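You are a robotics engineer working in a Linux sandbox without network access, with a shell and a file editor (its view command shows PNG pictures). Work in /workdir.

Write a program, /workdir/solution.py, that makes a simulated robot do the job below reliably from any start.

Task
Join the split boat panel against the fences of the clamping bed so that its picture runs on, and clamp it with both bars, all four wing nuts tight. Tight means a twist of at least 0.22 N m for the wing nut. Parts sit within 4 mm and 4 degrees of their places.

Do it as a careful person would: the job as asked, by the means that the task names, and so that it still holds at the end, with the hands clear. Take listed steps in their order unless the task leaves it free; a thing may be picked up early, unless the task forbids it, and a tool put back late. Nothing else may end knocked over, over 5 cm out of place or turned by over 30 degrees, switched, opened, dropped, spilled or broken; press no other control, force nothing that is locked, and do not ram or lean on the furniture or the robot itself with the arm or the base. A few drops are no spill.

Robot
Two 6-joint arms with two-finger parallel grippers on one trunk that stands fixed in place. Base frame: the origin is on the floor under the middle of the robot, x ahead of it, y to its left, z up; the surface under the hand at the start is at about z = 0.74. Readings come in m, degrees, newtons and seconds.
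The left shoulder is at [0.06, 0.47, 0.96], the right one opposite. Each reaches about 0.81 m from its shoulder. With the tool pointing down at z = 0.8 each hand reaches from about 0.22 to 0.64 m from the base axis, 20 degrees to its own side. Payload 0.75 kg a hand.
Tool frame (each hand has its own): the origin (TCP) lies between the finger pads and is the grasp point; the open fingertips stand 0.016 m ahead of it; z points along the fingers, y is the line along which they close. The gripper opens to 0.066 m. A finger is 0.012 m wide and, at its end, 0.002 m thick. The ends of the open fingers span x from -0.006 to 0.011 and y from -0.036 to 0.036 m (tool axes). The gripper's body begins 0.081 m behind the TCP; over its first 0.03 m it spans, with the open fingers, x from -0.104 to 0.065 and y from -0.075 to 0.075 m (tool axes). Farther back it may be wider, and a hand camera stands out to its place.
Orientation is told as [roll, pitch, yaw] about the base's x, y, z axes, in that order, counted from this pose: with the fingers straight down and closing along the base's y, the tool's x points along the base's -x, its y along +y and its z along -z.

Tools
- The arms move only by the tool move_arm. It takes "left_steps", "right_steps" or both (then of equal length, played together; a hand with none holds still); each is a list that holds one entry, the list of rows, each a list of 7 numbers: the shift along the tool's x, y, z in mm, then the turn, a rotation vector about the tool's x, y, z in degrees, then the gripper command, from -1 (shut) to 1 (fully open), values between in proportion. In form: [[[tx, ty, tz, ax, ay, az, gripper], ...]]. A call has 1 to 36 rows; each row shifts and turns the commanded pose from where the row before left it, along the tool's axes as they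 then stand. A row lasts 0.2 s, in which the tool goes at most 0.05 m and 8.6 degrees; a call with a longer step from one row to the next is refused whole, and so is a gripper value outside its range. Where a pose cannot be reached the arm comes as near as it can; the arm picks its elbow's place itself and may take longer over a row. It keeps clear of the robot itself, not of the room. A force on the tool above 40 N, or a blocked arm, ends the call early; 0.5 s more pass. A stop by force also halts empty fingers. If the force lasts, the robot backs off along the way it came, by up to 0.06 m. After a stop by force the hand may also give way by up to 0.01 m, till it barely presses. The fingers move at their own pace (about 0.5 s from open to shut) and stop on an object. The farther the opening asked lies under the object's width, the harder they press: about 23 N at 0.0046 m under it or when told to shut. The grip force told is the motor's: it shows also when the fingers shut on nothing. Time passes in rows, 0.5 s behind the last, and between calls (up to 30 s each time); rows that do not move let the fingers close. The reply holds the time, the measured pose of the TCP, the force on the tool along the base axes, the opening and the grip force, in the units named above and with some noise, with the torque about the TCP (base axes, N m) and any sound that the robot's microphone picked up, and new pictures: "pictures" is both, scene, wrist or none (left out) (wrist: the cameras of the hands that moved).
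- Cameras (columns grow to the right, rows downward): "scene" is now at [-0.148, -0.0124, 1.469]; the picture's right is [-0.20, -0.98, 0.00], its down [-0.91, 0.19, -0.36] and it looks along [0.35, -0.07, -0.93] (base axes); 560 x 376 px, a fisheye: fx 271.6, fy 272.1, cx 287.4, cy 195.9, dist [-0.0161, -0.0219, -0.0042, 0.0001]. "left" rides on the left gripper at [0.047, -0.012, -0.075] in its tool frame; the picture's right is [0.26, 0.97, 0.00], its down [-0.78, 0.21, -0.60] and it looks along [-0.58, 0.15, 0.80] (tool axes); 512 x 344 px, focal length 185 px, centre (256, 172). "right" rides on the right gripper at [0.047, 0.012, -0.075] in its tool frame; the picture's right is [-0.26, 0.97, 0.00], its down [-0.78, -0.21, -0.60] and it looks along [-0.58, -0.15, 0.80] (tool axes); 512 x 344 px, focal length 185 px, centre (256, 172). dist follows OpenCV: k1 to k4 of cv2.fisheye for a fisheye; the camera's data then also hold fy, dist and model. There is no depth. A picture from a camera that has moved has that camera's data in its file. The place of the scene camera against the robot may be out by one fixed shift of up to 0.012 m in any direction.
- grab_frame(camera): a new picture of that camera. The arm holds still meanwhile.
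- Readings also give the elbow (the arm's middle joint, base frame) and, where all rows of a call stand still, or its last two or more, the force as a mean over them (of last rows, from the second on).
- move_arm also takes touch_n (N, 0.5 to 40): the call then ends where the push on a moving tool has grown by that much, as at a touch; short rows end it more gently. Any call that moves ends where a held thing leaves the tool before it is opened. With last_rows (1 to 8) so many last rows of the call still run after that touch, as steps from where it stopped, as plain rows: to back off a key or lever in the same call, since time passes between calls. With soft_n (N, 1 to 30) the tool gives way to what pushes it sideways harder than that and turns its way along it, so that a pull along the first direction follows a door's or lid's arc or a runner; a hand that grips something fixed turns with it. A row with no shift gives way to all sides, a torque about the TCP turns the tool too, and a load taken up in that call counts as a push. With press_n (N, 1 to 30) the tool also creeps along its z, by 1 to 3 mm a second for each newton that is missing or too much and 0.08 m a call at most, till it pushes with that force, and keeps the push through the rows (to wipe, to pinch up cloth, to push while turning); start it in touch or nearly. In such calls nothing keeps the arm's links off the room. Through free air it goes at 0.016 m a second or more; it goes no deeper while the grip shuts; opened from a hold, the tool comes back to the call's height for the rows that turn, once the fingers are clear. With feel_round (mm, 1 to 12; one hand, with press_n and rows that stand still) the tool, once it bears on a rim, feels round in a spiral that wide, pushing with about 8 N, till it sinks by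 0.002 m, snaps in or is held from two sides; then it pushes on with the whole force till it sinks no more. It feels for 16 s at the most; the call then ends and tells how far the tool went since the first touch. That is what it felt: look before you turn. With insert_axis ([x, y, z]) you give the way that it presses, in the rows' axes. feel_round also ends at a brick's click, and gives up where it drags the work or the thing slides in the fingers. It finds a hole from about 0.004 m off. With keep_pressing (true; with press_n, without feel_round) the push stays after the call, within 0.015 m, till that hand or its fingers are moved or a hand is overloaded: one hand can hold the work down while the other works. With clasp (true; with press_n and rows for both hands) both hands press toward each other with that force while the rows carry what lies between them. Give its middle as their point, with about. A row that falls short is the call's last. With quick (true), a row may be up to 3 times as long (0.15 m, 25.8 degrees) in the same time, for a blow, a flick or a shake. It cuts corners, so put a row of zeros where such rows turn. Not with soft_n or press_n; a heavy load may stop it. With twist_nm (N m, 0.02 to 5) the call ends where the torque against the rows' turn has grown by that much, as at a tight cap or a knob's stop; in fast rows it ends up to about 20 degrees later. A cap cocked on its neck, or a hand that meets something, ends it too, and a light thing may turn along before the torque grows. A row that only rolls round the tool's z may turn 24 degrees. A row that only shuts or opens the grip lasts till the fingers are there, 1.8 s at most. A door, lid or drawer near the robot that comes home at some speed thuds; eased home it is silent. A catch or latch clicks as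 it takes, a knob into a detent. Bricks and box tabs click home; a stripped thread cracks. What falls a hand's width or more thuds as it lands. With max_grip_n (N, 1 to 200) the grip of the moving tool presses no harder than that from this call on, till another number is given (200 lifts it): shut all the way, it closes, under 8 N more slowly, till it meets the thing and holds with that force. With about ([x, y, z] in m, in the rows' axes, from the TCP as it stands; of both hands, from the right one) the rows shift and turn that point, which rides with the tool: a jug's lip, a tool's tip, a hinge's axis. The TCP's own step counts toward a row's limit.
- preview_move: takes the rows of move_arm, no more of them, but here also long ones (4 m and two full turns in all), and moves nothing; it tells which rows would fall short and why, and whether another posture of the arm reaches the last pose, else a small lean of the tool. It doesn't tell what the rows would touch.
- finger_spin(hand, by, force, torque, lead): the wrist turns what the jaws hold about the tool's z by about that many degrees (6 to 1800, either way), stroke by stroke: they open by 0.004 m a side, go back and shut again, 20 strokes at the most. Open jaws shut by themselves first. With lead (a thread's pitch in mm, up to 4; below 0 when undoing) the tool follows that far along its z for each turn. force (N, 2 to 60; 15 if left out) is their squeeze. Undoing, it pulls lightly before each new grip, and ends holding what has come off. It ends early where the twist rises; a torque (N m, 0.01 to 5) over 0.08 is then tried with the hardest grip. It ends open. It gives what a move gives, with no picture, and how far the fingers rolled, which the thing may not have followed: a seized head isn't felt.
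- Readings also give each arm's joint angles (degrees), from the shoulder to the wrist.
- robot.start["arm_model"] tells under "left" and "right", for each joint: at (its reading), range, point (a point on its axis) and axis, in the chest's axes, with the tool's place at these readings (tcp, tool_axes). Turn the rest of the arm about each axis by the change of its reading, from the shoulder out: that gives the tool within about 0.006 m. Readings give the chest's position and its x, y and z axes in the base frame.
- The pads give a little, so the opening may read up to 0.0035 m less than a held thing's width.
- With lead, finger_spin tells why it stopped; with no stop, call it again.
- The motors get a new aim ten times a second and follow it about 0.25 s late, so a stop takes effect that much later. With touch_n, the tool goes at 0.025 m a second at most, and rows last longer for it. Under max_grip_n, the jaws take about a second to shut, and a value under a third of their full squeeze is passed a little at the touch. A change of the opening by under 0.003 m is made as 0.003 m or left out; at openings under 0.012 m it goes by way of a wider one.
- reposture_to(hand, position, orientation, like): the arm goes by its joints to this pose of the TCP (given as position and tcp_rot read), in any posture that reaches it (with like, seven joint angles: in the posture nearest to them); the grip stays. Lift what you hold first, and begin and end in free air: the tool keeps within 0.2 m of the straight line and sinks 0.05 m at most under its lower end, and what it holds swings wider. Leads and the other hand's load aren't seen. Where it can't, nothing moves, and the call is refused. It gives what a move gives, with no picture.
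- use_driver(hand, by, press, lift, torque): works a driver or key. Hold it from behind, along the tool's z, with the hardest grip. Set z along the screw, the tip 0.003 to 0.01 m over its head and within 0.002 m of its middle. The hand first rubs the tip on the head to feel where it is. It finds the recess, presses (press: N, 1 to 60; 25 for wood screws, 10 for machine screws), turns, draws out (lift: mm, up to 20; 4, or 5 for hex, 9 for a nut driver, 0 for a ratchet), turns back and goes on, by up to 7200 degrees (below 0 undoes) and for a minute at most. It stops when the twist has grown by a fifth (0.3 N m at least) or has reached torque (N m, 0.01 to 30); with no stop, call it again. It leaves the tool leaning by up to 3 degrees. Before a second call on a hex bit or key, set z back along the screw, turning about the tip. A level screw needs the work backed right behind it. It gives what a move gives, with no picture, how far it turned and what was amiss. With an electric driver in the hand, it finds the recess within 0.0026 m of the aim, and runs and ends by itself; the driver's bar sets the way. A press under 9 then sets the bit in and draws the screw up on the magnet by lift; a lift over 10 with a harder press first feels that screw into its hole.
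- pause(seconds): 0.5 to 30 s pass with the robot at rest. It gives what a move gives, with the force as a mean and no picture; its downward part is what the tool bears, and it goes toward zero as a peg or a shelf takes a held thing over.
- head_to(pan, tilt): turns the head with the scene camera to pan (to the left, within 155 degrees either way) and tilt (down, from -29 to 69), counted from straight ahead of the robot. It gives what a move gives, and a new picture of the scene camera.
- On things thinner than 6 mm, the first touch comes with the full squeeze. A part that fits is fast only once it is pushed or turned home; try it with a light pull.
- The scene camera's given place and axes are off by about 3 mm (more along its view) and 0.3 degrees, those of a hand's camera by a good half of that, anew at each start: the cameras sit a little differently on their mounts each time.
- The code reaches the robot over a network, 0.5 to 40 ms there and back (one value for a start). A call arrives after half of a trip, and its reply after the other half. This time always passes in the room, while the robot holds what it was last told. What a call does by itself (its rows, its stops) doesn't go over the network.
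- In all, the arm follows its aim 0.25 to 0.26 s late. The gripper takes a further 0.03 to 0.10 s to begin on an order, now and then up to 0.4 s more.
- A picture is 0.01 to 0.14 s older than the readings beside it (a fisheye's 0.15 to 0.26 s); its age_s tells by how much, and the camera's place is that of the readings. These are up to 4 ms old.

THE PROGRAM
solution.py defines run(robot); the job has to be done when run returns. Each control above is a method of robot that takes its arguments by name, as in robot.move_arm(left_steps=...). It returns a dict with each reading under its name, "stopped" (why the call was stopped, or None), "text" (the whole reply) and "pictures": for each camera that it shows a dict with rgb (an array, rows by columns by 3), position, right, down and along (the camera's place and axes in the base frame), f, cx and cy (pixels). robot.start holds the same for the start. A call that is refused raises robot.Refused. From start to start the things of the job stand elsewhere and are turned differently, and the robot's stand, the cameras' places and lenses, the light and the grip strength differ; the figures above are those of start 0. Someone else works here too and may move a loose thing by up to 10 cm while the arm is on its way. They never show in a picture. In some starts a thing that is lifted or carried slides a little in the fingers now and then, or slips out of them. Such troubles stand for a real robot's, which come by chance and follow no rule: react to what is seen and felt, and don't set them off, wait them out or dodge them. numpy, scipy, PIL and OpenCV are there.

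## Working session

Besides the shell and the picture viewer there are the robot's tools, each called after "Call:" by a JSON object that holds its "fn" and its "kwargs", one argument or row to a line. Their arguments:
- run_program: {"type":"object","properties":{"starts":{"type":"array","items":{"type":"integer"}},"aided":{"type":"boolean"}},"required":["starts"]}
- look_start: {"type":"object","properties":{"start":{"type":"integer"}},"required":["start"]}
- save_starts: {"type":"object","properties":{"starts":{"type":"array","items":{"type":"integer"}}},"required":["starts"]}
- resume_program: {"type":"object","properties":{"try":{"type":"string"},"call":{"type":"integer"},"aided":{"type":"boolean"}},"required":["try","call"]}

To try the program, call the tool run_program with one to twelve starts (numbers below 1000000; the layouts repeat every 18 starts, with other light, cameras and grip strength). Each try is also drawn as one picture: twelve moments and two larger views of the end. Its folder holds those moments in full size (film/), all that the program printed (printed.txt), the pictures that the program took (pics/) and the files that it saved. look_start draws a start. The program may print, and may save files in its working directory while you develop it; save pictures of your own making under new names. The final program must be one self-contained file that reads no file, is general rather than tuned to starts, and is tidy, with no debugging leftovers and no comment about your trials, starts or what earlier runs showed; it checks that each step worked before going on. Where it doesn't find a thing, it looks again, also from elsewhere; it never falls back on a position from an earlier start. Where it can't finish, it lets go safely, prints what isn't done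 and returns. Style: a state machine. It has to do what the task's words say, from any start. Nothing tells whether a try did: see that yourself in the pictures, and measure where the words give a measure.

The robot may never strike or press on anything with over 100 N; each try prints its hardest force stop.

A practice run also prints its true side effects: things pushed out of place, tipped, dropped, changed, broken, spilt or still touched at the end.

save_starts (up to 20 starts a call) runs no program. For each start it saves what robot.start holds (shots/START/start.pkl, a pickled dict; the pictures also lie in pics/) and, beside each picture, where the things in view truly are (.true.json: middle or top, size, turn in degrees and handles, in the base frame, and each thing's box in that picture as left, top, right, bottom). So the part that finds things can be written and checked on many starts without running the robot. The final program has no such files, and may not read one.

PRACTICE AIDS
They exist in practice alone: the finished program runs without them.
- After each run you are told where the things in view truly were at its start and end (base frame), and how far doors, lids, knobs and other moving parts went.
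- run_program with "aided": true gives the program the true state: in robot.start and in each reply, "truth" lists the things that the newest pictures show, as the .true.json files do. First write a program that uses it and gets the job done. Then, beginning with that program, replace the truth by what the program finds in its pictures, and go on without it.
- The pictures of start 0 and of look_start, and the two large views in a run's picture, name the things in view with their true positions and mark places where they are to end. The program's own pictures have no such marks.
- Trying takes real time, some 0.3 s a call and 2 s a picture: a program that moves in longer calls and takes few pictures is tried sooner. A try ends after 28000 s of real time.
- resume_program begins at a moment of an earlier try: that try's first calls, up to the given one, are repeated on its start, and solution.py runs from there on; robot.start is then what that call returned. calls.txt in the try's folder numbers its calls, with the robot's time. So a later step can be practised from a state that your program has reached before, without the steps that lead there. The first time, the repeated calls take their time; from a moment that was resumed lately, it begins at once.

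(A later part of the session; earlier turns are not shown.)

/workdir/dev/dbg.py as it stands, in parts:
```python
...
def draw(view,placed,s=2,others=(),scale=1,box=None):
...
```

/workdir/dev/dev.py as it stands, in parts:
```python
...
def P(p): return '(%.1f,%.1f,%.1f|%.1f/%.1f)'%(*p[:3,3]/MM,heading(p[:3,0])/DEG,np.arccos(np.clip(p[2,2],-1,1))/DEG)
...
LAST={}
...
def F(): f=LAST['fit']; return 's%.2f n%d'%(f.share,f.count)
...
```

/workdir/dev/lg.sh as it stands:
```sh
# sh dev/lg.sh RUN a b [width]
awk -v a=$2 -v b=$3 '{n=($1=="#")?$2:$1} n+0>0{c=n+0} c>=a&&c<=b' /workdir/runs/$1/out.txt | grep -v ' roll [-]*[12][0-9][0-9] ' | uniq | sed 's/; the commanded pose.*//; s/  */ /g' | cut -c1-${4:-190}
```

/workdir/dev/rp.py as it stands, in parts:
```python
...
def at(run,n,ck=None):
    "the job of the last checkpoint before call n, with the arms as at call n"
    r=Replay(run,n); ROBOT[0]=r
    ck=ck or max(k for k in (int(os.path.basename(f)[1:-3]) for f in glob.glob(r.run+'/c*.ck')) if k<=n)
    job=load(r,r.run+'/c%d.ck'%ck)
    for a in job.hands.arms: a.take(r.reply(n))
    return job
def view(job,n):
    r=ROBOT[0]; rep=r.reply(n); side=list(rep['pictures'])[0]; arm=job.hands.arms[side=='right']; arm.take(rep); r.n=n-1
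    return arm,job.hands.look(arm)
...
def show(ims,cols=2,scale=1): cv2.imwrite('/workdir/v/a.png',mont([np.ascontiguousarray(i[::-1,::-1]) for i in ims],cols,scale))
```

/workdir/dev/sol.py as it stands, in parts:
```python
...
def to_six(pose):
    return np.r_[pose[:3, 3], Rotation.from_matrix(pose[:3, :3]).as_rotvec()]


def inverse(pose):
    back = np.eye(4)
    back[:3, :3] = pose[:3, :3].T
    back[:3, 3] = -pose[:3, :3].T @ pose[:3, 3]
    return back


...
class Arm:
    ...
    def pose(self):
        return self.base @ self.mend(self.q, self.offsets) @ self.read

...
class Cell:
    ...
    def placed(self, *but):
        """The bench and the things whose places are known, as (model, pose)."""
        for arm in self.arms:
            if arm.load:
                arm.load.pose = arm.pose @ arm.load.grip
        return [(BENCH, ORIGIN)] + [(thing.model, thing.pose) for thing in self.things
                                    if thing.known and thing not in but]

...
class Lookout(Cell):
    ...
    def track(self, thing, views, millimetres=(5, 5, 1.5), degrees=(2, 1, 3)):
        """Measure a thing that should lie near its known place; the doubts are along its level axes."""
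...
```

```bash
cd /workdir; cat src/30_vision.py; cat dev/rp.py dev/dbg.py
```

```text
# -------------------------------------------------------------------------------------- vision

TONE_MIX = np.array([[1 / 3, 1.2, -1.66], [1 / 3, -1.2, 2.66], [1 / 3, 0, -1]], np.float32)
TONE_DOUBT = np.array([0.4, 0.09, 0.06], np.float32)


class View:
    """A picture with its camera's pose.  `free` marks the pixels that the fingers leave free."""

    def __init__(self, picture):
        self.rgb = np.asarray(picture['rgb'])
        self.pose = frame([picture['right'], picture['down'], picture['along']], picture['position'])
        self.focal = np.array([picture['f'], picture.get('fy', picture['f'])])
        self.centre = np.array([picture['cx'], picture['cy']])
        self.fisheye = picture.get('dist')
        self.free = np.ones(self.rgb.shape[:2], bool)
        self.tint = np.zeros(3, np.float32)

    def pixels(self, local):
        """Where points given in the camera's frame show."""
        flat = local[..., :2] / np.maximum(local[..., 2:], 1e-3)
        if self.fisheye is not None:
            radius = np.linalg.norm(flat, axis=-1, keepdims=True) + 1e-9
            angle = np.arctan(radius)
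            flat = flat / radius * angle * np.polyval(np.r_[np.flip(self.fisheye), 1], angle ** 2)
        return flat * self.focal + self.centre

    def project(self, points):
        return self.pixels(carry(inverse(self.pose), points))

    def rays(self, pixels):
        flat = (pixels.reshape(-1, 2) - self.centre) / self.focal
        return unit(np.c_[flat, np.ones(len(flat))]) @ self.pose[:3, :3].T

    def shows(self, pixels):
        height, width = self.free.shape
        column, row = np.moveaxis(np.clip(pixels, -1, width).astype(int), -1, 0)
        inside = (column > 0) & (column < width - 1) & (row > 0) & (row < height - 1)
        return inside & self.free[row * inside, column * inside]

    def blurred(self, blur):
        return cv2.GaussianBlur(self.rgb.astype(np.float32), (0, 0), blur)

    def sample(self, pixels, blur):
        """The colours at a table of pixels."""
        where = np.clip(pixels - 0.5, -9, 999).astype(np.float32)
        return cv2.remap(self.blurred(blur), where[..., 0], where[..., 1], cv2.INTER_LINEAR)

    def tones(self, pixels, blur=0.6):
        """The tones at a table of pixels, without the picture's own light and colour cast."""
        return tone(self.sample(pixels, blur)) - self.tint


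def tone(colours):
    """Brightness, redness and yellowness, on a scale on which light and colour cast only add.

    The yellowness is nil for grey and for plain wood, high for brass and low for the dark bars.
    """
    return np.log(colours + 14.0) @ TONE_MIX


def changes(colours, cues):
    """How the tones change along short lines of colours."""
    return np.diff(colours, axis=-2) / (colours.mean(-2, keepdims=True) + 14) @ TONE_MIX @ cues


@dataclass
class Edges:
    """Points on a model's edges, and the lines in one picture on which they were seen."""
    points: np.ndarray
    pixels: np.ndarray
    normals: np.ndarray
    quality: np.ndarray

    def misfit(self, view, relative):
        """Each point's distance in pixels from its line, and how that changes with the model's pose."""
        local = carry(relative, self.points)
        error = np.sum((view.pixels(local) - self.pixels) * self.normals, 1)
        pull = np.c_[self.normals, -np.sum(self.normals * local[:, :2], 1) / local[:, 2]]
        pull = pull * (view.focal[0] / local[:, 2:]) @ relative[:3, :3]
        return error, np.c_[pull, np.cross(self.points, pull)]


def find_edges(view, model, pose, others, scale, reach=6):
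    """Look for a model's edges within reach * scale pixels of where they should show.

    The colours across each edge are worked out from the models and slid along the picture's.
    """
    origin = view.pose[:3, 3]
    points = carry(pose, model.points)
    sight = points - origin
    facing = np.einsum('nkj,nj->nk', model.faces, unit(sight) @ pose[:3, :3]) < 0
    pixels = view.project(points)
    along = view.project(points + model.tangents @ pose[:3, :3].T * model.steps[:, None]) - pixels
    wanted = facing.any(1) & ~(model.smooth & facing.all(1)) & (sight @ view.pose[:3, 2] > 0.02)
    wanted &= view.shows(pixels) & (model.ranks < np.linalg.norm(along, axis=1) / (2.5 * scale))
    placed = [(model, pose), *others]
    kept = np.flatnonzero(wanted)
    kept = kept[cast(placed, origin, unit(sight[kept]))[0] > np.linalg.norm(sight[kept], axis=1) - 1.5 * MM]
    along = unit(along[kept])
    normals = along[:, ::-1] * (-1, 1)

    def across(count):
        steps = (np.arange(count) - (count - 1) / 2) * 0.5 * scale
        return pixels[kept, None] + steps[:, None] * normals[:, None]

    clear = view.shows(across(14)[:, [0, -1]]).all(1)
    kept, along, normals = kept[clear], along[clear], normals[clear]
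    if not len(kept):
        return Edges(np.zeros((0, 3)), np.zeros((0, 2)), np.zeros((0, 2)), np.zeros(0))
    drawn = cast(placed, origin, view.rays(across(20)))[1].reshape(len(kept), 20, 3)
    drawn = changes(cv2.GaussianBlur(drawn, (7, 1), 1.5)[:, 2:-2], model.cues)
    line = across(16 + 4 * reach)
    blur = 0.55 * scale
    seen = sum(view.sample(line + k * scale * along[:, None], blur) for k in (-1, 0, 1)) / 3
    seen = changes(np.lib.stride_tricks.sliding_window_view(seen, 16, axis=1).swapaxes(2, 3), model.cues)
    window = np.hanning(19)[2:-2]
    strength = np.einsum('nkc,nkc,k->cn', drawn, drawn, window)[..., None]
    match = np.einsum('nkc,nskc,k->cns', drawn, seen, window)
    if model.shiny:
        match = np.hypot(match[0] / np.sqrt(strength[0] + 2e-4), match[2].clip(0) / np.sqrt(strength[2] + 2e-4))
    else:
        match = match.sum(0) / np.sqrt(strength.sum(0) + 1e-3)
    match /= np.sqrt(np.einsum('nskc,nskc,k->ns', seen, seen, window) + 1e-3)
    slides = np.arange(-2 * reach, 2 * reach + 1)
    best = np.clip((match - 0.15 * (slides / (2 * reach)) ** 2).argmax(1), 1, 4 * reach - 1)
    before, peak, after = (match[np.arange(len(kept)), best + k] for k in (-1, 0, 1))
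    slide = slides[best] + np.clip(0.5 * (before - after) / np.minimum(before - 2 * peak + after, -1e-6), -1, 1)
    plain = strength.sum((0, 2)) > 2e-3
    return Edges(model.points[kept][plain], (pixels[kept] + normals * (0.5 * scale * slide)[:, None])[plain],
                 normals[plain], np.clip((peak[plain] - 0.45) / 0.35, 0, 1))


@dataclass
class Fit:
    """A fitted pose, the share and number of edge points that bear it out, and its information."""
    pose: np.ndarray
    share: float
    count: float
    information: np.ndarray
    worth: float = 0.0


def belief(millimetres, degrees, pose=ORIGIN):
    """The information in a guess, from its doubt along and about the axes of a frame in which it has that pose."""
    lever = np.cross(pose[:3, 3], pose[:3, :3].T).T
    motion = np.block([[pose[:3, :3], lever], [np.zeros((3, 3)), pose[:3, :3]]])
    weighted = motion / np.r_[np.ones(3) * millimetres * MM, np.ones(3) * degrees * DEG][:, None]
    return weighted.T @ weighted


def fit_pose(views, model, guess, prior, others=(), scales=(2, 1, 1)):
    """Fit a model's pose to pictures, from a guess and the belief in it."""
    pose = guess
    for number, scale in enumerate(scales):
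        reach = 6 if number < len(scales) - 1 else 3
        found = [(view, find_edges(view, model, pose, others, scale, reach)) for view in views]
        quality = np.concatenate([edges.quality for _, edges in found])
        for tolerance in np.array([4, 3, 2, 1.5, 1, 0.7, 0.7]) * scale:
            parts = [edges.misfit(view, inverse(view.pose) @ pose) for view, edges in found]
            error, slope = (np.concatenate(part) for part in zip(*parts))
            weight = quality / (1 + (error / tolerance) ** 2) ** 2
            information = slope.T @ (slope * weight[:, None]) / (1.5 * scale) ** 2
            pull = slope.T @ (error * weight) / (1.5 * scale) ** 2 + prior @ to_six(inverse(guess) @ pose)
            pose = pose @ to_pose(-np.linalg.solve(information + prior, pull))
    count = np.sum(quality * (np.abs(error) < 1.2 * scales[-1]))
    return Fit(pose, count / max(len(error), 1), count, information)


"dev-only: replays the replies of an earlier run, for looking into the vision"
import dev, json
from dev import *
class Replay(Rec):
    def __init__(s,run,n=0):
        s.run='/workdir/runs/'+run; s.log={x[0]:x for x in pickle.load(open(s.run+'/log.pkl','rb'))[1]}; s.n=n; s.t=0; s.truth={}
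        calls=[k for k,x in sorted(s.log.items()) if x[1] in('grab_frame','head_to')]; files=sorted(glob.glob(s.run+'/pics/*.png'),key=lambda f:int(os.path.basename(f).split('_')[0]))
        s.files=dict(zip(calls[::-1],files[::-1]))
    def reply(s,n):
        _,name,kw,r=s.log[n]; r={**(s.log[max(k for k in s.log if k<=n and 'time_s' in s.log[k][3])][3]),**r}; r['pictures']={}; s.t=r.get('time_s',0)
        for f in [s.files[n]] if n in s.files else []:
            side=f[:-4].split('_')[-1]; p=json.load(open(f[:-4]+'.json')); p['rgb']=cv2.imread(f)[...,::-1].copy(); r['pictures'][side]=p
        if r.get('truth') and r['pictures']:
            t=r['truth']; t=t['things'] if isinstance(t,dict) else t
            for k in {x['name'] for x in t}: s.truth[k]=[x for x in t if x['name']==k]
        return r
    def __getattr__(s,name):
        def g(**kw):
            s.n+=1; assert s.log[s.n][1]==name,(s.n,name,s.log[s.n][1]); return s.reply(s.n)
        return g
def at(run,n,ck=None):
    "the job of the last checkpoint before call n, with the arms as at call n"
    r=Replay(run,n); ROBOT[0]=r
    ck=ck or max(k for k in (int(os.path.basename(f)[1:-3]) for f in glob.glob(r.run+'/c*.ck')) if k<=n)
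    job=load(r,r.run+'/c%d.ck'%ck)
    for a in job.hands.arms: a.take(r.reply(n))
    return job
def view(job,n):
    r=ROBOT[0]; rep=r.reply(n); side=list(rep['pictures'])[0]; arm=job.hands.arms[side=='right']; arm.take(rep); r.n=n-1
    return arm,job.hands.look(arm)
def looks(run,a,b):
    r=Replay(run); return [n for n in range(a,b+1) if n in r.log and r.log[n][1]=='grab_frame']
def show(ims,cols=2,scale=1): cv2.imwrite('/workdir/v/a.png',mont([np.ascontiguousarray(i[::-1,::-1]) for i in ims],cols,scale))
from sol import *
import sol, pickle, sys, glob, time
from mont import mont
np.set_printoptions(suppress=True,linewidth=200,precision=2)
def draw(view,placed,s=2,others=(),scale=1,box=None):
    im=cv2.resize(view.rgb[...,::-1],None,fx=s,fy=s,interpolation=cv2.INTER_CUBIC)
    for k,(m,p) in enumerate(placed):
        e=find_edges(view,m,p,[*placed[:k],*placed[k+1:],*others],scale,3); uv=view.project(carry(p,e.points))
        good=(e.quality>0.3)&(np.linalg.norm(uv-e.pixels,axis=1)<1.2*scale)
        for a,g in zip(uv,good): cv2.circle(im,tuple((a*s*8-4).astype(int)),7,(0,255,0) if g else (255,0,255),-1,cv2.LINE_AA,3)
    if box is not None:
        c,r=box; x0=int(max(0,c[0]-r)*s); y0=int(max(0,c[1]-r)*s); im=im[y0:y0+int(2*r*s),x0:x0+int(2*r*s)]
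    return im
def render(view,placed):
    h,w=view.free.shape; px=np.stack(np.meshgrid(np.arange(w)+.5,np.arange(h)+.5),-1)
    d,c,k=cast(placed,view.pose[:3,3],view.rays(px)); return d.reshape(h,w),c.reshape(h,w,3),k.reshape(h,w)
def sfm_views(run):
    import t4
    V,_=t4.views(run); out=[]
    for v in V:
        w=View(dict(rgb=v['rgb'],right=v['R'][:,0],down=v['R'][:,1],along=v['R'][:,2],position=v['c'],f=v['f'],cx=v['cx'],cy=v['cy']))
        w.free=~v['mask']; w.read=w.pose.copy(); w.true=frame(v['RR'].T,v['C']); w.side=v['h']; w.st=v['st']; out.append(w)
    return out
```

```bash
cd /workdir; cat src/50_cell.py; sh dev/lg.sh 040_start78 190 240 170 | head -40
```

```text
# ----------------------------------------------------------------------------- moving and seeing

TABLE_HEIGHT = 0.74
LEVERS = np.array([3, 3, 2, 1.2, 1.2, 0.6])     # how much each joint moves the hand


@dataclass(eq=False)
class Thing:
    """A loose part."""
    name: str
    model: Model
    pose: np.ndarray = None     # where it was last seen or put
    known: bool = False         # it is believed to be there still
    close: bool = False         # that has been seen from close by
    grip: np.ndarray = None     # its pose in the tool's frame, while it is held
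    troubles: int = 0           # how often a step with it has gone wrong
    checks: int = 0             # how often it has been measured at its place
    strokes: int = 0            # how often a nut has been given half a turn
    seatings: int = 0           # how often a nut has been turned till it was tight
    tight: bool = False


class Cell:
    """The two arms and what is known of the bench: moves that keep clear, looks and calibration."""

    def __init__(self, robot, things):
        self.robot = robot
        self.arms = [Arm(robot, 'left'), Arm(robot, 'right')]
        self.things, self.table = things, ORIGIN
        self.set_base(shift(-0.6, 0, -TABLE_HEIGHT - BOARD_DROP * MM))

    def set_base(self, pose):
        self.base = pose
        for arm in self.arms:
            arm.base = pose

    @property
    def bed_distance(self):
        """How far ahead of the robot the bed stands."""
        return inverse(self.base)[0, 3]

    def other(self, arm):
        return self.arms[arm is self.arms[0]]

    def nearest_arm(self, point):
        return min(self.arms, key=lambda arm: np.linalg.norm(arm.shoulder - point))

    def placed(self, *but):
        """The bench and the things whose places are known, as (model, pose)."""
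        for arm in self.arms:
            if arm.load:
                arm.load.pose = arm.pose @ arm.load.grip
        return [(BENCH, ORIGIN)] + [(thing.model, thing.pose) for thing in self.things
                                    if thing.known and thing not in but]

    def scenery(self, *but):
        """What is placed, the table with what stands on it, and the robot's own body."""
        return self.placed(*but) + [(SURROUNDS, self.table), (BODY, self.base)]

    def obstacles(self, arm):
        other = self.other(arm)
        return self.scenery(arm.load) + other.parts(other.q)

    def route(self, arm, goal):
        """A clear way to joint angles, as a list of joint angles; None if none is found."""
        obstacles, load = self.obstacles(arm), arm.load and (arm.load.model, arm.load.grip)

        def rise(q):
            way, room = [q], arm.room(q, obstacles, load=load)
            while room < 24 * MM and len(way) < 7:
                higher = arm.joints(shift(z=10 * MM) @ arm.tool(way[-1]), 0.0)
                if higher is None or (more := arm.room(higher, obstacles, load=load)) < room - 1 * MM:
                    break
                way, room = [*way, higher], more
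            return way, (arm.tool(way[-1]), room)

        def clear(a, b):
            for q in np.linspace(a, b, 2 + int(np.abs((b - a) * LEVERS).max() / (5 * DEG))):
                needed = min(room - 2 * MM + 0.15 * apart(arm.tool(q), end)[0] for end, room in ends)
                if arm.room(q, obstacles, load=load) < min(needed, 20 * MM):
                    return False
            return True

        def raised(q, angle):
            return np.minimum(q + np.array([0, -1, 0.3, 0, 0.4, 0]) * angle * DEG, arm.linkage.high - 2 * DEG)

        (up, down), ends = zip(rise(arm.q), rise(goal))
        for first, second in ((0, 0), (8, 8), (16, 16), (25, 25), (0, 16), (16, 0), (40, 40)):
            way = [up[-1], raised(up[-1], first), raised(down[-1], second), down[-1]]
            if all(clear(a, b) for a, b in zip(way, way[1:])):
                return up[1:] + way[1:3] + down[::-1]
        return None

    def travel(self, arm, goal, rest=1):
        arm.base = self.base
        way = None if goal is None else self.route(arm, goal)
        if way is None:
            raise Trouble(f'no clear way for the {arm.side} arm')
        if arm.play(way, rest=rest)['stopped'] or apart(arm.pose, arm.tool(goal))[0] > 30 * MM:
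            raise Trouble(f'the {arm.side} arm was held up on its way')

    def park(self, arm):
        goal = arm.linkage.backward(aim(arm.linkage.shoulder + (0.3, 0, 0.05), 0, 0))
        if np.abs(goal - arm.q)[:5].max() > 5 * DEG:
            self.travel(arm, np.r_[goal[:5], np.clip(arm.q[5], -2, 2)])

    def call_on(self, arm):
        """Make room for an arm."""
        self.park(self.other(arm))
        return arm

    def viewpoints(self, arm, point, distances, leans=(0, 15, 30, 45, 60), row=70):
        """Joint angles from which the hand camera sees a point over the fingertips."""
        ray = unit(arm.camera[:3, :3] @ (0, (row - 172) / 185, 1))
        outward = heading(point - arm.shoulder)
        found = []
        for distance, lean, roll in itertools.product(distances, leans, range(-180, 180, 30)):
            for azimuth in (0, -50, 50) if lean else (0,):
                pose = aim(point, outward + azimuth * DEG, lean * DEG, (roll + azimuth) * DEG)
                found.append(arm.joints(pose @ shift(*(-ray * distance - arm.camera[:3, 3])), 6 * DEG))
        return [q for q in found if q is not None]

    def look_at(self, arm, point, distance, unlike=(), wary=False, span=np.zeros(3)):
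        """A picture of a point from well above, and from another side than in the views `unlike`.

        The direction `span` is to run across the picture, which is wider than high.
        """
        def cost(q):
            eye = arm.eye(arm.tool(q))
            way = unit(eye[:3, 3] - point)
            alike = max((way @ unit(view.pose[:3, 3] - point) for view in unlike), default=0)
            travel = np.abs((q - arm.q) * LEVERS).max()
            return 3 * (1 - way[2]) + 15 * max(alike - 0.85, 0) + 0.25 * travel - (eye[:3, 0] @ span) ** 2

        obstacles = self.obstacles(arm) + [(UNSEEN, ORIGIN)] * wary
        for farther in (1, 1.4, 2):
            for q in sorted(self.viewpoints(arm, point, [distance * farther]), key=cost):
                if arm.room(q, obstacles, FULL_OPENING) > 20 * MM and self.route(arm, q):
                    self.travel(arm, q, rest=2)
                    if arm.opening < FULL_OPENING:
                        arm.grip(FULL_OPENING)
                    return self.look(arm)
        raise Trouble(f'the {arm.side} camera has no place to look from')

    def look(self, arm):
        """A picture, with its light and colour cast judged from the bench."""
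        other = self.other(arm)
        view = arm.look(other.parts(other.q))
        pixels = np.stack(np.meshgrid(np.arange(4, 512, 8.0), np.arange(4, 344, 8.0)), -1)
        _, colours, which = cast(self.placed(), view.pose[:3, 3], view.rays(pixels))
        bare = (which == 0) & view.shows(pixels).ravel()
        if bare.sum() > 60:
            arm.tint = np.median(tone(view.sample(pixels, 2.0)).reshape(-1, 3)[bare] - tone(colours[bare]), 0)
        view.tint = arm.tint
        return view

    def find_bench(self):
        """The bench's rough place, from the scene camera."""
        for arm in self.arms:
            self.park(arm)
        for pan, tilt in ((0, 45), (25, 55), (-25, 35)):
            view = View(self.robot.head_to(pan=pan, tilt=tilt)['pictures']['scene'])
            chart = Chart([view], shift(0.55, 0, TABLE_HEIGHT + 30 * MM), (0.4, 0.6), 5 * MM)
            score, pose = chart.correlate(BENCH, (0.14, 0.17), np.arange(-30, 31, 3) * DEG)
            if score > 0.36:
                self.set_base(shift(z=18 * MM) @ inverse(pose))
                return
        raise Trouble('the clamping bed is not to be seen')

    def calibrate(self, count=9):
        """Find the bench's place and the errors of the arms' readings from pictures, and return these."""
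        sightings = []
        for arm in self.arms:
            self.call_on(arm)
            obstacles = self.obstacles(arm) + [(UNSEEN, ORIGIN)]
            free = np.array([q for q in self.viewpoints(arm, np.zeros(3), (0.25, 0.33))
                             if unit(arm.eye(arm.tool(q))[:3, 3])[2] > 0.68 and arm.room(q, obstacles) > 28 * MM])
            chosen = [min(free, key=lambda q: arm.eye(arm.tool(q))[2, 2])]
            while len(chosen) < count:
                spread = np.linalg.norm((free[:, None] - chosen) * LEVERS, axis=2).min(1)
                chosen.append(free[spread.argmax()])
            for q in chosen[:1] + sorted(chosen[1:], key=lambda q: q[5]):
                self.travel(arm, q, rest=2)
                view = self.look(arm)
                fit = fit_pose([view], BENCH, ORIGIN, belief(30, 5), scales=(7, 5, 3, 2, 1, 1))
                if fit.share > 0.35:
                    sightings.append((arm, view, inverse(view.pose) @ fit.pose, fit.information))
                    self.adjust(sightings)
            if sum(seen_by is arm for seen_by, *_ in sightings) < count / 2:
                raise Trouble(f'the {arm.side} camera does not make out the bed')
        for arm, view, *_ in sightings:
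            view.pose = self.base @ arm.camera_pose(view, arm.offsets, arm.mount)
        return [view for _, view, *_ in sightings]

    def adjust(self, sightings):
        """The least-squares calibration."""
        floor = np.diag(np.r_[[0.2 * MM] * 3, [0.04 * DEG] * 3] ** 2)
        weights = [np.linalg.inv(np.linalg.cholesky(np.linalg.inv(information + np.eye(6)) + floor))
                   for *_, information in sightings]
        doubt = np.r_[OFFSET_DOUBT, MOUNT_DOUBT, OFFSET_DOUBT, MOUNT_DOUBT, 0.03, 0.03, 0.005, 0.008, 0.008, 0.1]
        known = np.r_[np.ravel([(arm.offsets, arm.mount) for arm in self.arms]), to_six(inverse(self.base))]
        prior = np.r_[np.zeros(24), known[24:26], TABLE_HEIGHT + BOARD_DROP * MM, 0, 0, known[29]]

        def misfits(values):
            values = prior + values * doubt
            errors = []
            for (arm, view, seen, _), weight in zip(sightings, weights):
                offsets, mount = values[:24].reshape(2, 2, 6)[self.arms.index(arm)]
                expected = inverse(arm.camera_pose(view, offsets, mount)) @ to_pose(values[24:])
                errors.append(weight @ to_six(inverse(seen) @ expected))
            return np.array(errors)

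        def robust(values):
            errors = misfits(values)
            return np.r_[(errors / (1 + np.mean(errors ** 2, 1, keepdims=True) / 4) ** 0.25).ravel(), values]

        best = least_squares(robust, (known - prior) / doubt, method='lm', ftol=1e-4).x
        values = prior + best * doubt
        for arm, (offsets, mount) in zip(self.arms, values[:24].reshape(2, 2, 6)):
            arm.offsets, arm.mount = offsets, mount
        self.set_base(inverse(to_pose(values[24:])))


 190 337 let go (0.6,-79.9,30.3|0.2/0.3)
 192 339 push sprig piece [0. 1. 0.] 19.1
 194 343 settle [-0.58 -1.7 0.58] 0.1
 195 344 settle [ 0.39 -0.71 -0.82] 0.3
 199 349 by right lean 15
 202 353 register [ 0.28 0.36 -0.06 -0.03 -0.01 -0.01] s0.69 n244
 202 353 track sun piece (-0.7,64.6,30.0|-0.0/0.0) s0.61 n146 TRUE (-1,61,30|-90/0)
 202 353 track red sail piece (-0.0,22.3,30.0|0.1/0.0) s0.60 n132 TRUE (0,24,30|-90/0)
 202 353 track white sail piece (0.4,-20.1,30.0|0.1/0.0) s0.56 n120 TRUE (0,-19,30|-90/0)
 202 353 track sprig piece (-0.2,-60.8,30.0|-0.4/0.0) s0.63 n106 TRUE (0,-59,30|-90/0)
 202 353 plan clamping bar (-156.1,-160.1,9.7|89.8/2.0) 4.4 r w26 10>9 (-55.0,0.0,79.0|-90.0/0.0)
 202 353 plan clamping bar (-191.7,202.8,9.3|103.7/12.2) 5.6 l w26 28>29 (-55.0,0.0,79.0|-90.0/0.0)
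 208 371 fits (-192.7,201.3,8.1|103.5/12.7) s0.76 w1.16 (-178.9,144.1,11.0|103.5/11.6) s0.50 w0.69
 208 371 identify cla(-192.7,201.3,8.1|103.5/12.7)
 208 371 plan clamping bar (-156.1,-160.1,9.7|89.8/2.0) 4.4 r w26 10>9 (-55.0,0.0,79.0|-90.0/0.0)
 208 371 plan clamping bar (-192.7,201.3,8.1|103.5/12.7) 5.6 l w26 29>29 (-55.0,0.0,79.0|-90.0/0.0)
Trouble: the clamping bar is not where it was.
 210 386 recover s0.31 n116
 213 395 bench moved (0.6,0.0,0.4|-0.1/0.2) s0.42 n154 now [529.75 -44.04] [0.524, -0.044, 0.786]
 221 407 fits (-193.7,200.8,8.2|103.6/12.9) s0.73 w1.10 (-179.2,140.9,11.3|103.6/12.3) s0.47 w0.64
 221 407 identify cla(-193.7,200.8,8.2|103.6/12.9)
 221 407 plan clamping bar (-156.1,-160.1,9.7|89.8/2.0) 4.4 r w26 10>9 (-55.0,0.0,79.0|-90.0/0.0)
 221 407 plan clamping bar (-193.7,200.8,8.2|103.6/12.9) 5.6 r w26 29>29 (-55.0,0.0,79.0|90.0/0.0)
 226 429 fits (-194.3,200.4,8.4|103.8/12.2) s0.61 w0.95 (-194.4,200.5,8.6|103.8/11.4) s0.53 w0.86
 226 429 identify cla(-194.3,200.4,8.4|103.8/12.2)
 226 429 plan clamping bar (-156.1,-160.1,9.7|89.8/2.0) 4.4 r w26 10>9 (-55.0,0.0,79.0|-90.0/0.0)
 226 429 plan clamping bar (-194.3,200.4,8.4|103.8/12.2) 5.6 l w26 29>29 (-55.0,0.0,79.0|-90.0/0.0)
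Trouble: the clamping bar is not where it was.
 228 446 recover s0.23 n86
 231 453 bench moved (-0.2,0.1,0.2|0.1/0.2) s0.61 n250 now [529.51 -43.9 ] [0.524, -0.044, 0.786]
 239 464 fits (-193.2,200.9,8.3|103.5/12.8) s0.73 w1.10 (-205.8,252.8,5.3|103.6/11.7) s0.46 w0.64
 239 464 identify cla(-193.2,200.9,8.3|103.5/12.8)
 239 464 plan clamping bar (-156.1,-160.1,9.7|89.8/2.0) 4.4 r w26 10>9 (-55.0,0.0,79.0|-90.0/0.0)
 239 464 plan clamping bar (-193.2,200.9,8.3|103.5/12.8) 5.8 l w26 29>29 (-55.0,0.0,79.0|-90.0/0.0)
```

```bash
cd /workdir/dev; cat > q6.py <<'E'
from rp import *
ims=[]
for n in (210,228):
    job=at('040_start78',n); H=job.hands
    bar=[b for b in job.bars if b.pose[1,3]>0][0]; bar.known=True
    arm,v=view(job,n)
    try: H.track(bar,[v])
    except Trouble as t: print(t)
    f=LAST['fit']; print(P(bar.pose),P(f.pose),F(), to_six(inverse(bar.pose)@f.pose)*[1e3,1e3,1e3,57,57,57])
    ims.append(draw(v,[(bar.model,f.pose)],2,H.placed(bar)))
show(ims,1,0.9)
E
python3 - < q6.py
```

```text
the clamping bar is not where it was
(-192.7,201.3,8.1|103.5/12.7) (-193.3,200.7,8.8|103.8/11.7) s0.31 n116 [-0.44  0.52  0.83  0.96 -0.19  0.23]
the clamping bar is not where it was
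(-194.3,200.4,8.4|103.8/12.2) (-193.4,200.1,8.6|103.8/11.9) s0.23 n86 [-0.5  -0.83  0.06  0.25 -0.07 -0.04]
```

View /workdir/v/a.png

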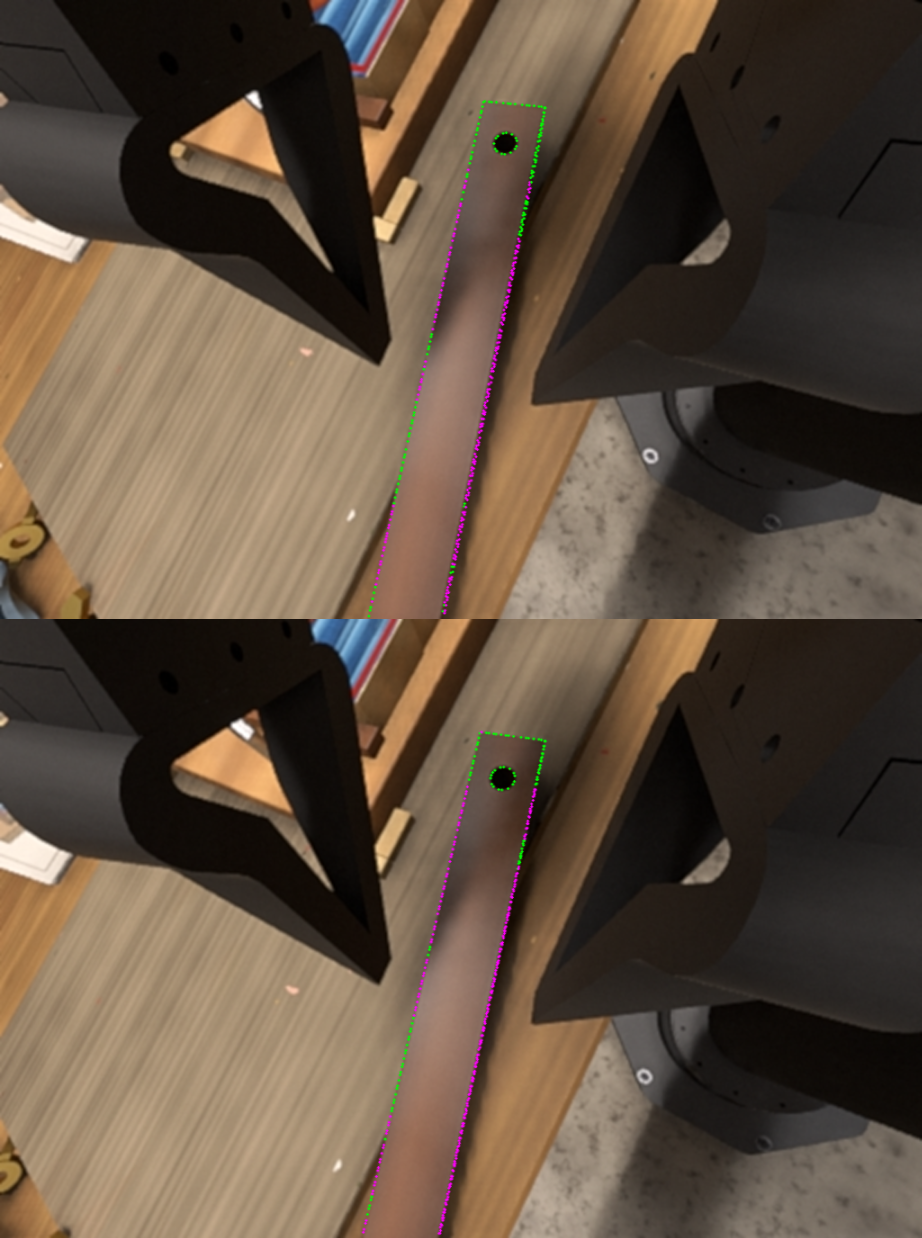

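```bash
cd /workdir; cat src/20_things.py; sed -n 60,125p src/10_solids.py
```

```text
# -------------------------------------------------------------------------------------- things
# The bed's frame lies under its middle, on the work board; x points away from the robot.
# Every loose thing has its frame at its middle, a wing nut at the middle of its bearing face.

TABLE_WOOD, TABLE_GREEN = (146, 107, 64), (78, 82, 69)
BOARD_GREY = (112, 100, 84)
BED_WOOD, BED_SIDE = (180, 132, 85), (85, 58, 32)
DARK_WOOD, DARK_SIDE = (112, 76, 58), (48, 30, 20)
BAR_WOOD, HOLE_BLACK = (110, 89, 82), (22, 15, 12)
BLOCK_WOOD, BLOCK_SIDE = (185, 155, 105), (90, 72, 45)
STEEL = (105, 88, 72)
BRASS, BRASS_SIDE, BRASS_HOLE = (220, 170, 68), (105, 76, 26), (45, 32, 10)
SKY, SEA, HULL = (192, 147, 77), (86, 122, 156), (158, 90, 63)
SAIL_RED, SAIL_WHITE, LEAF = (187, 71, 50), (195, 190, 178), (120, 122, 62)
BORDER, CUT_FACE = (154, 74, 59), (82, 66, 38)

BOARD_DROP = 12          # the work board's thickness
BED_TOP, FENCE_TOP, STUD_TOP = 20, 27, 69
NEAR, FAR = -55, 55      # the bars' places
STUDS = [(x, y) for x in (NEAR, FAR) for y in (115, -115)]
THICK = 20               # pieces and bars
BAR_WIDTH, BAR_LENGTH, HOLE_RADIUS = 26, 266, 4.8

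# The panel as it lies against the fences: the cuts' y at its near and far ends, and its picture.
PIECE_NAMES = ('sun piece', 'red sail piece', 'white sail piece', 'sprig piece')
CUTS = [(84.8, 84.8), (37.3, 51), (5.5, -3.5), (-44, -35.5), (-82, -82)]
PANEL_X = 1.2
PICTURE = [
    (SEA, [(-26, 86), (-21, 45), (-18.5, 35), (-26, 4), (-28, -3), (-33, -52), (-29, -86), (-96, -86), (-96, 86)]),
    (HULL, [(-25, 63), (-25, 43), (-30, 2), (-20, -41), (-15.5, -63), (-50, -38), (-50, 41)]),
    (SAIL_RED, [(-12, 59), (-14.5, 6.5), (59, 6)]),
    (SAIL_WHITE, [(-14.5, -3.5), (71, -3.5), (-5, -55.5)]),
    (BORDER, box(89.6, 93.3, -80.4, 83)), (BORDER, box(-93.3, -89.6, -80.4, 83)),
    (BORDER, box(-93, 93, 79.3, 83)), (BORDER, box(-93, 93, -80.4, -76.7)),
    (SAIL_RED, ring(68, 63, 12.5)),
    (LEAF, [(86, -40), (86, -52), (44, -76), (36, -70), (38, -62), (68, -43)]),
]


def paint_panel(grain=4):
    """A function that gives the picture's colour at points of the panel."""
    canvas = np.full((200 * grain, 200 * grain, 3), SKY, np.uint8)
    for colour, outline in PICTURE:
        corners = (np.array(outline, float)[:, ::-1] + 100) * grain - 0.5
        cv2.fillPoly(canvas, [np.round(corners * 16).astype(np.int32)], colour, shift=4)
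    return lambda x, y: canvas[((x + 100) * grain).astype(int), ((y + 100) * grain).astype(int)]


def make_piece(left, right, picture=paint_panel()):
    """The model of the strip between two cuts, and its place on the bed."""
    middle = (sum(left) + sum(right)) / 4
    outline = np.array([(-95, left[0]), (-95, right[0]), (95, right[1]), (95, left[1])]) - (0, middle)

    def paint(spots, colour):
        return np.where(spots[:, 2:] > 0, picture(spots[:, 0], spots[:, 1] + middle), colour)

    solid = Solid(slab(outline, -THICK / 2, THICK / 2), (165, 135, 80), CUT_FACE, paint=paint)
    lines = []
    for _, shape in PICTURE[:-2]:
        for a, b in zip(shape, np.roll(shape, -1, 0)):
            line = np.linspace(a, b, 2 + int(np.linalg.norm(b - a))) - (0, middle)
            line = line[solid.gap(np.c_[line, np.zeros(len(line))] * MM) < -2 * MM]
            if len(line) > 1:
                lines.append((line[[0, -1]], THICK / 2, Z))
    return Model([solid], lines), shift(PANEL_X * MM, middle * MM, (BED_TOP + THICK / 2) * MM)


def make_bar():
    def paint(spots, colour):
        return np.where(np.hypot(np.abs(spots[:, :1]) - 115, spots[:, 1:2]) < HOLE_RADIUS, HOLE_BLACK, colour)

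    outline = box(-BAR_LENGTH / 2, BAR_LENGTH / 2, -BAR_WIDTH / 2, BAR_WIDTH / 2)
    rims = [(ring(x, 0, HOLE_RADIUS, 24)[np.arange(25) % 24], side * THICK / 2, side * Z)
            for x in (-115, 115) for side in (-1, 1)]
    return Model([Solid(slab(outline, -THICK / 2, THICK / 2), BAR_WOOD, DARK_SIDE, paint=paint)], rims,
                 cues=np.diag(np.float32([0.6, 1, 1])))


def make_nut():
    def paint(spots, colour):
        return np.where(np.hypot(spots[:, :1], spots[:, 1:2]) < 4, BRASS_HOLE, colour)

    wing = np.array([(8, 1.6), (13, 3.2), (21, 12.4), (21, 24), (14, 24), (7.4, 12)])
    solids = [Solid(slab(ring(0, 0, 9.3, 20), 0, 11), BRASS, BRASS_SIDE, smooth=True, paint=paint)]
    solids += [Solid(carry(turn(0, np.pi / 2), slab(wing * (side, 1), -2.1, 2.1)), BRASS, BRASS_SIDE)
               for side in (-1, 1)]
    rims = [(ring(0, 0, 4, 16)[np.arange(17) % 16], z, normal) for z, normal in ((0, -Z), (11, Z))]
    return Model(solids, rims, spacing=0.5, mesh=4, cues=np.diag(np.float32([0.5, 0, 1.3])), shiny=True)


def make_bed():
    solids = [Solid(slab(box(-110, 110, -135, 135), 0, BED_TOP), BED_WOOD, BED_SIDE),
              Solid(slab(box(-100, 96.4, 85.2, 97.2), BED_TOP, FENCE_TOP), DARK_WOOD, DARK_SIDE),
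              Solid(slab(box(96.4, 108.6, -104.4, 97.2), BED_TOP, FENCE_TOP), DARK_WOOD, DARK_SIDE)]
    solids += [Solid(slab(ring(x, y, 3.9, 12), BED_TOP, STUD_TOP), STEEL, STEEL, smooth=True) for x, y in STUDS]
    return Model(solids, spacing=2)


def make_board():
    solids = [Solid(slab(box(-180, 120, -400, 400), -BOARD_DROP, 0), BOARD_GREY, (55, 48, 40))]
    for x, y in itertools.product((-1, 1), repeat=2):
        solids += [Solid(slab(box(110.5 * x, 121 * x, 111.5 * y, 146.3 * y), 0, 7), BLOCK_WOOD, BLOCK_SIDE),
                   Solid(slab(box(86 * x, 110.5 * x, 135.5 * y, 146.3 * y), 0, 7), BLOCK_WOOD, BLOCK_SIDE)]
    return Model(solids, spacing=2)


def make_finger(side):
    """A finger in the tool's frame, with the gripper shut."""
    def section(x0, x1, y0, y1):
        return box(x0, x1, y0 * side, y1 * side)

    levels = [(15.5, section(-1, 9, 0, 2)), (-33, section(-21, 16, 4, 23)), (-43, section(-24, 18, 5, 24)),
              (-50, section(-22, 29, 6, 24)), (-58, section(-20, 29, 6, 24)), (-66, section(-18, 22, 7, 24))]
    return Model([Solid(slab(back, low, high, front)) for (high, front), (low, back) in zip(levels, levels[1:])])


def make_palm():
    """The rest of the hand in the tool's frame: rail, the two cameras and the wrist."""
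    return Model([Solid(slab(box(-27, 27, -72, 72), -108, -79)),
                  Solid(slab(box(27, 68, -24, 24), -98, -71)),
                  Solid(slab(box(-95, -27, -23, 23), -135, -96, box(-104, -60, -23, 23))),
                  Solid(slab(box(-30, 30, -30, 30), -220, -108))], spacing=50, mesh=12)


def make_surrounds():
    """The table, and room left for what stands on it behind the board and to its left."""
    return Model([*TABLE.solids,
                  Solid(slab(box(138, 420, -265, 305), -BOARD_DROP, 260, box(215, 420, -265, 305))),
                  Solid(slab(box(-100, 130, 452, 710), -BOARD_DROP, 132, box(-55, 75, 495, 630)))], spacing=500)


PIECES = {name: make_piece(*cuts) for name, cuts in zip(PIECE_NAMES, zip(CUTS, CUTS[1:]))}
BAR, NUT, BED, BOARD = make_bar(), make_nut(), make_bed(), make_board()
BENCH = Model(BED.solids + BOARD.solids, spacing=2)
FINGERS, PALM = {side: make_finger(side) for side in (-1, 1)}, make_palm()
NUT_MIDDLE = np.array([0, 0, 9.5]) * MM
FOREARM = Model([Solid(slab(box(-35, 35, -35, 35), 0, 300))], spacing=50, mesh=25)
TABLE = Model([Solid(slab(box(-900, 900, -900, 900), -99, -BOARD_DROP))], spacing=500)
SURROUNDS = make_surrounds()
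BODY = Model([Solid(slab(box(-300, 183, -700, 700), 0, 838))], spacing=500)     # in the robot's frame
UNSEEN = Model([Solid(slab(box(-260, 220, -520, 520), 0, 75))], spacing=500)     # room for parts not yet found



    `cues` mixes the three tones into the channels in which the thing's edges are looked for.
    A shiny thing may show brighter or darker than what lies behind it.
    """

    def __init__(self, solids, lines=(), spacing=1.0, mesh=6.0, cues=PLAIN_CUES, shiny=False):
        self.solids, self.mesh, self.cues, self.shiny = solids, mesh, cues, shiny
        edges = [edge for solid in solids for edge in solid.edges]
        for line, z, normal in lines:
            corners = np.c_[line, np.full(len(line), z)] * MM
            edges += [(a, b, np.array([normal, normal]), False) for a, b in zip(corners, corners[1:])]
        counts = [max(1, round(np.linalg.norm(b - a) / (spacing * MM))) for a, b, _, _ in edges]
        parts = np.concatenate([(np.arange(n) + 0.5) / n for n in counts])[:, None]
        start, end, self.faces, self.smooth = (np.repeat(np.array(c), counts, 0) for c in zip(*edges))
        self.points = start + (end - start) * parts
        self.tangents = unit(end - start)
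        self.steps = np.linalg.norm(end - start, axis=1) / np.repeat(counts, counts)
        self.ranks = np.arange(len(parts)) * 0.618034 % 1
        self.corners = np.concatenate([solid.corners for solid in solids])
        self.low, self.high = self.corners.min(0), self.corners.max(0)

    def skin(self):
        return np.concatenate([solid.skin(self.mesh * MM) for solid in self.solids])

    def gap(self, points):
        return np.min([solid.gap(points) for solid in self.solids], 0)


def clearance(points, placed, enough=30 * MM):
    """How near points come to a list of (model, pose); gaps over `enough` are not told apart."""
    least = enough
    for model, pose in placed:
        local = carry(inverse(pose), points)
        local = local[((local > model.low - least) & (local < model.high + least)).all(1)]
        if len(local):
            least = min(least, model.gap(local).min())
    return least


def cast(placed, origin, rays):
    """Follow unit rays into a list of (model, pose): distance, colour and which one each meets."""
    depth = np.full(len(rays), np.inf)
    colour = np.tile(np.array(TABLE_WOOD, float), (len(rays), 1))
    which = np.full(len(rays), -1)
    for number, (model, pose) in enumerate(placed):
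        start, local = carry(inverse(pose), origin), rays @ pose[:3, :3]
        for solid in model.solids:
            toward = solid.middle - start
            least = np.sum(toward ** 2) - solid.radius ** 2
            tried = np.flatnonzero(local @ toward > (np.sqrt(least) if least > 0 else -np.inf))
            if not len(tried):
                continue
            reach, face = solid.hit(start, local[tried])
            nearer = reach < depth[tried]
            met, reach, face = tried[nearer], reach[nearer], face[nearer]
            depth[met], which[met] = reach, number
            light = np.clip(solid.normals @ pose[2, :3], 0, 1)[face, None]
            colour[met] = solid.side + (solid.top - solid.side) * light
            ends = face >= len(solid.normals) - 2
            if solid.paint and ends.any():
                spots = (start + local[met[ends]] * reach[ends, None]) / MM
                colour[met[ends]] = solid.paint(spots, colour[met[ends]])
    return depth, colour, which
```

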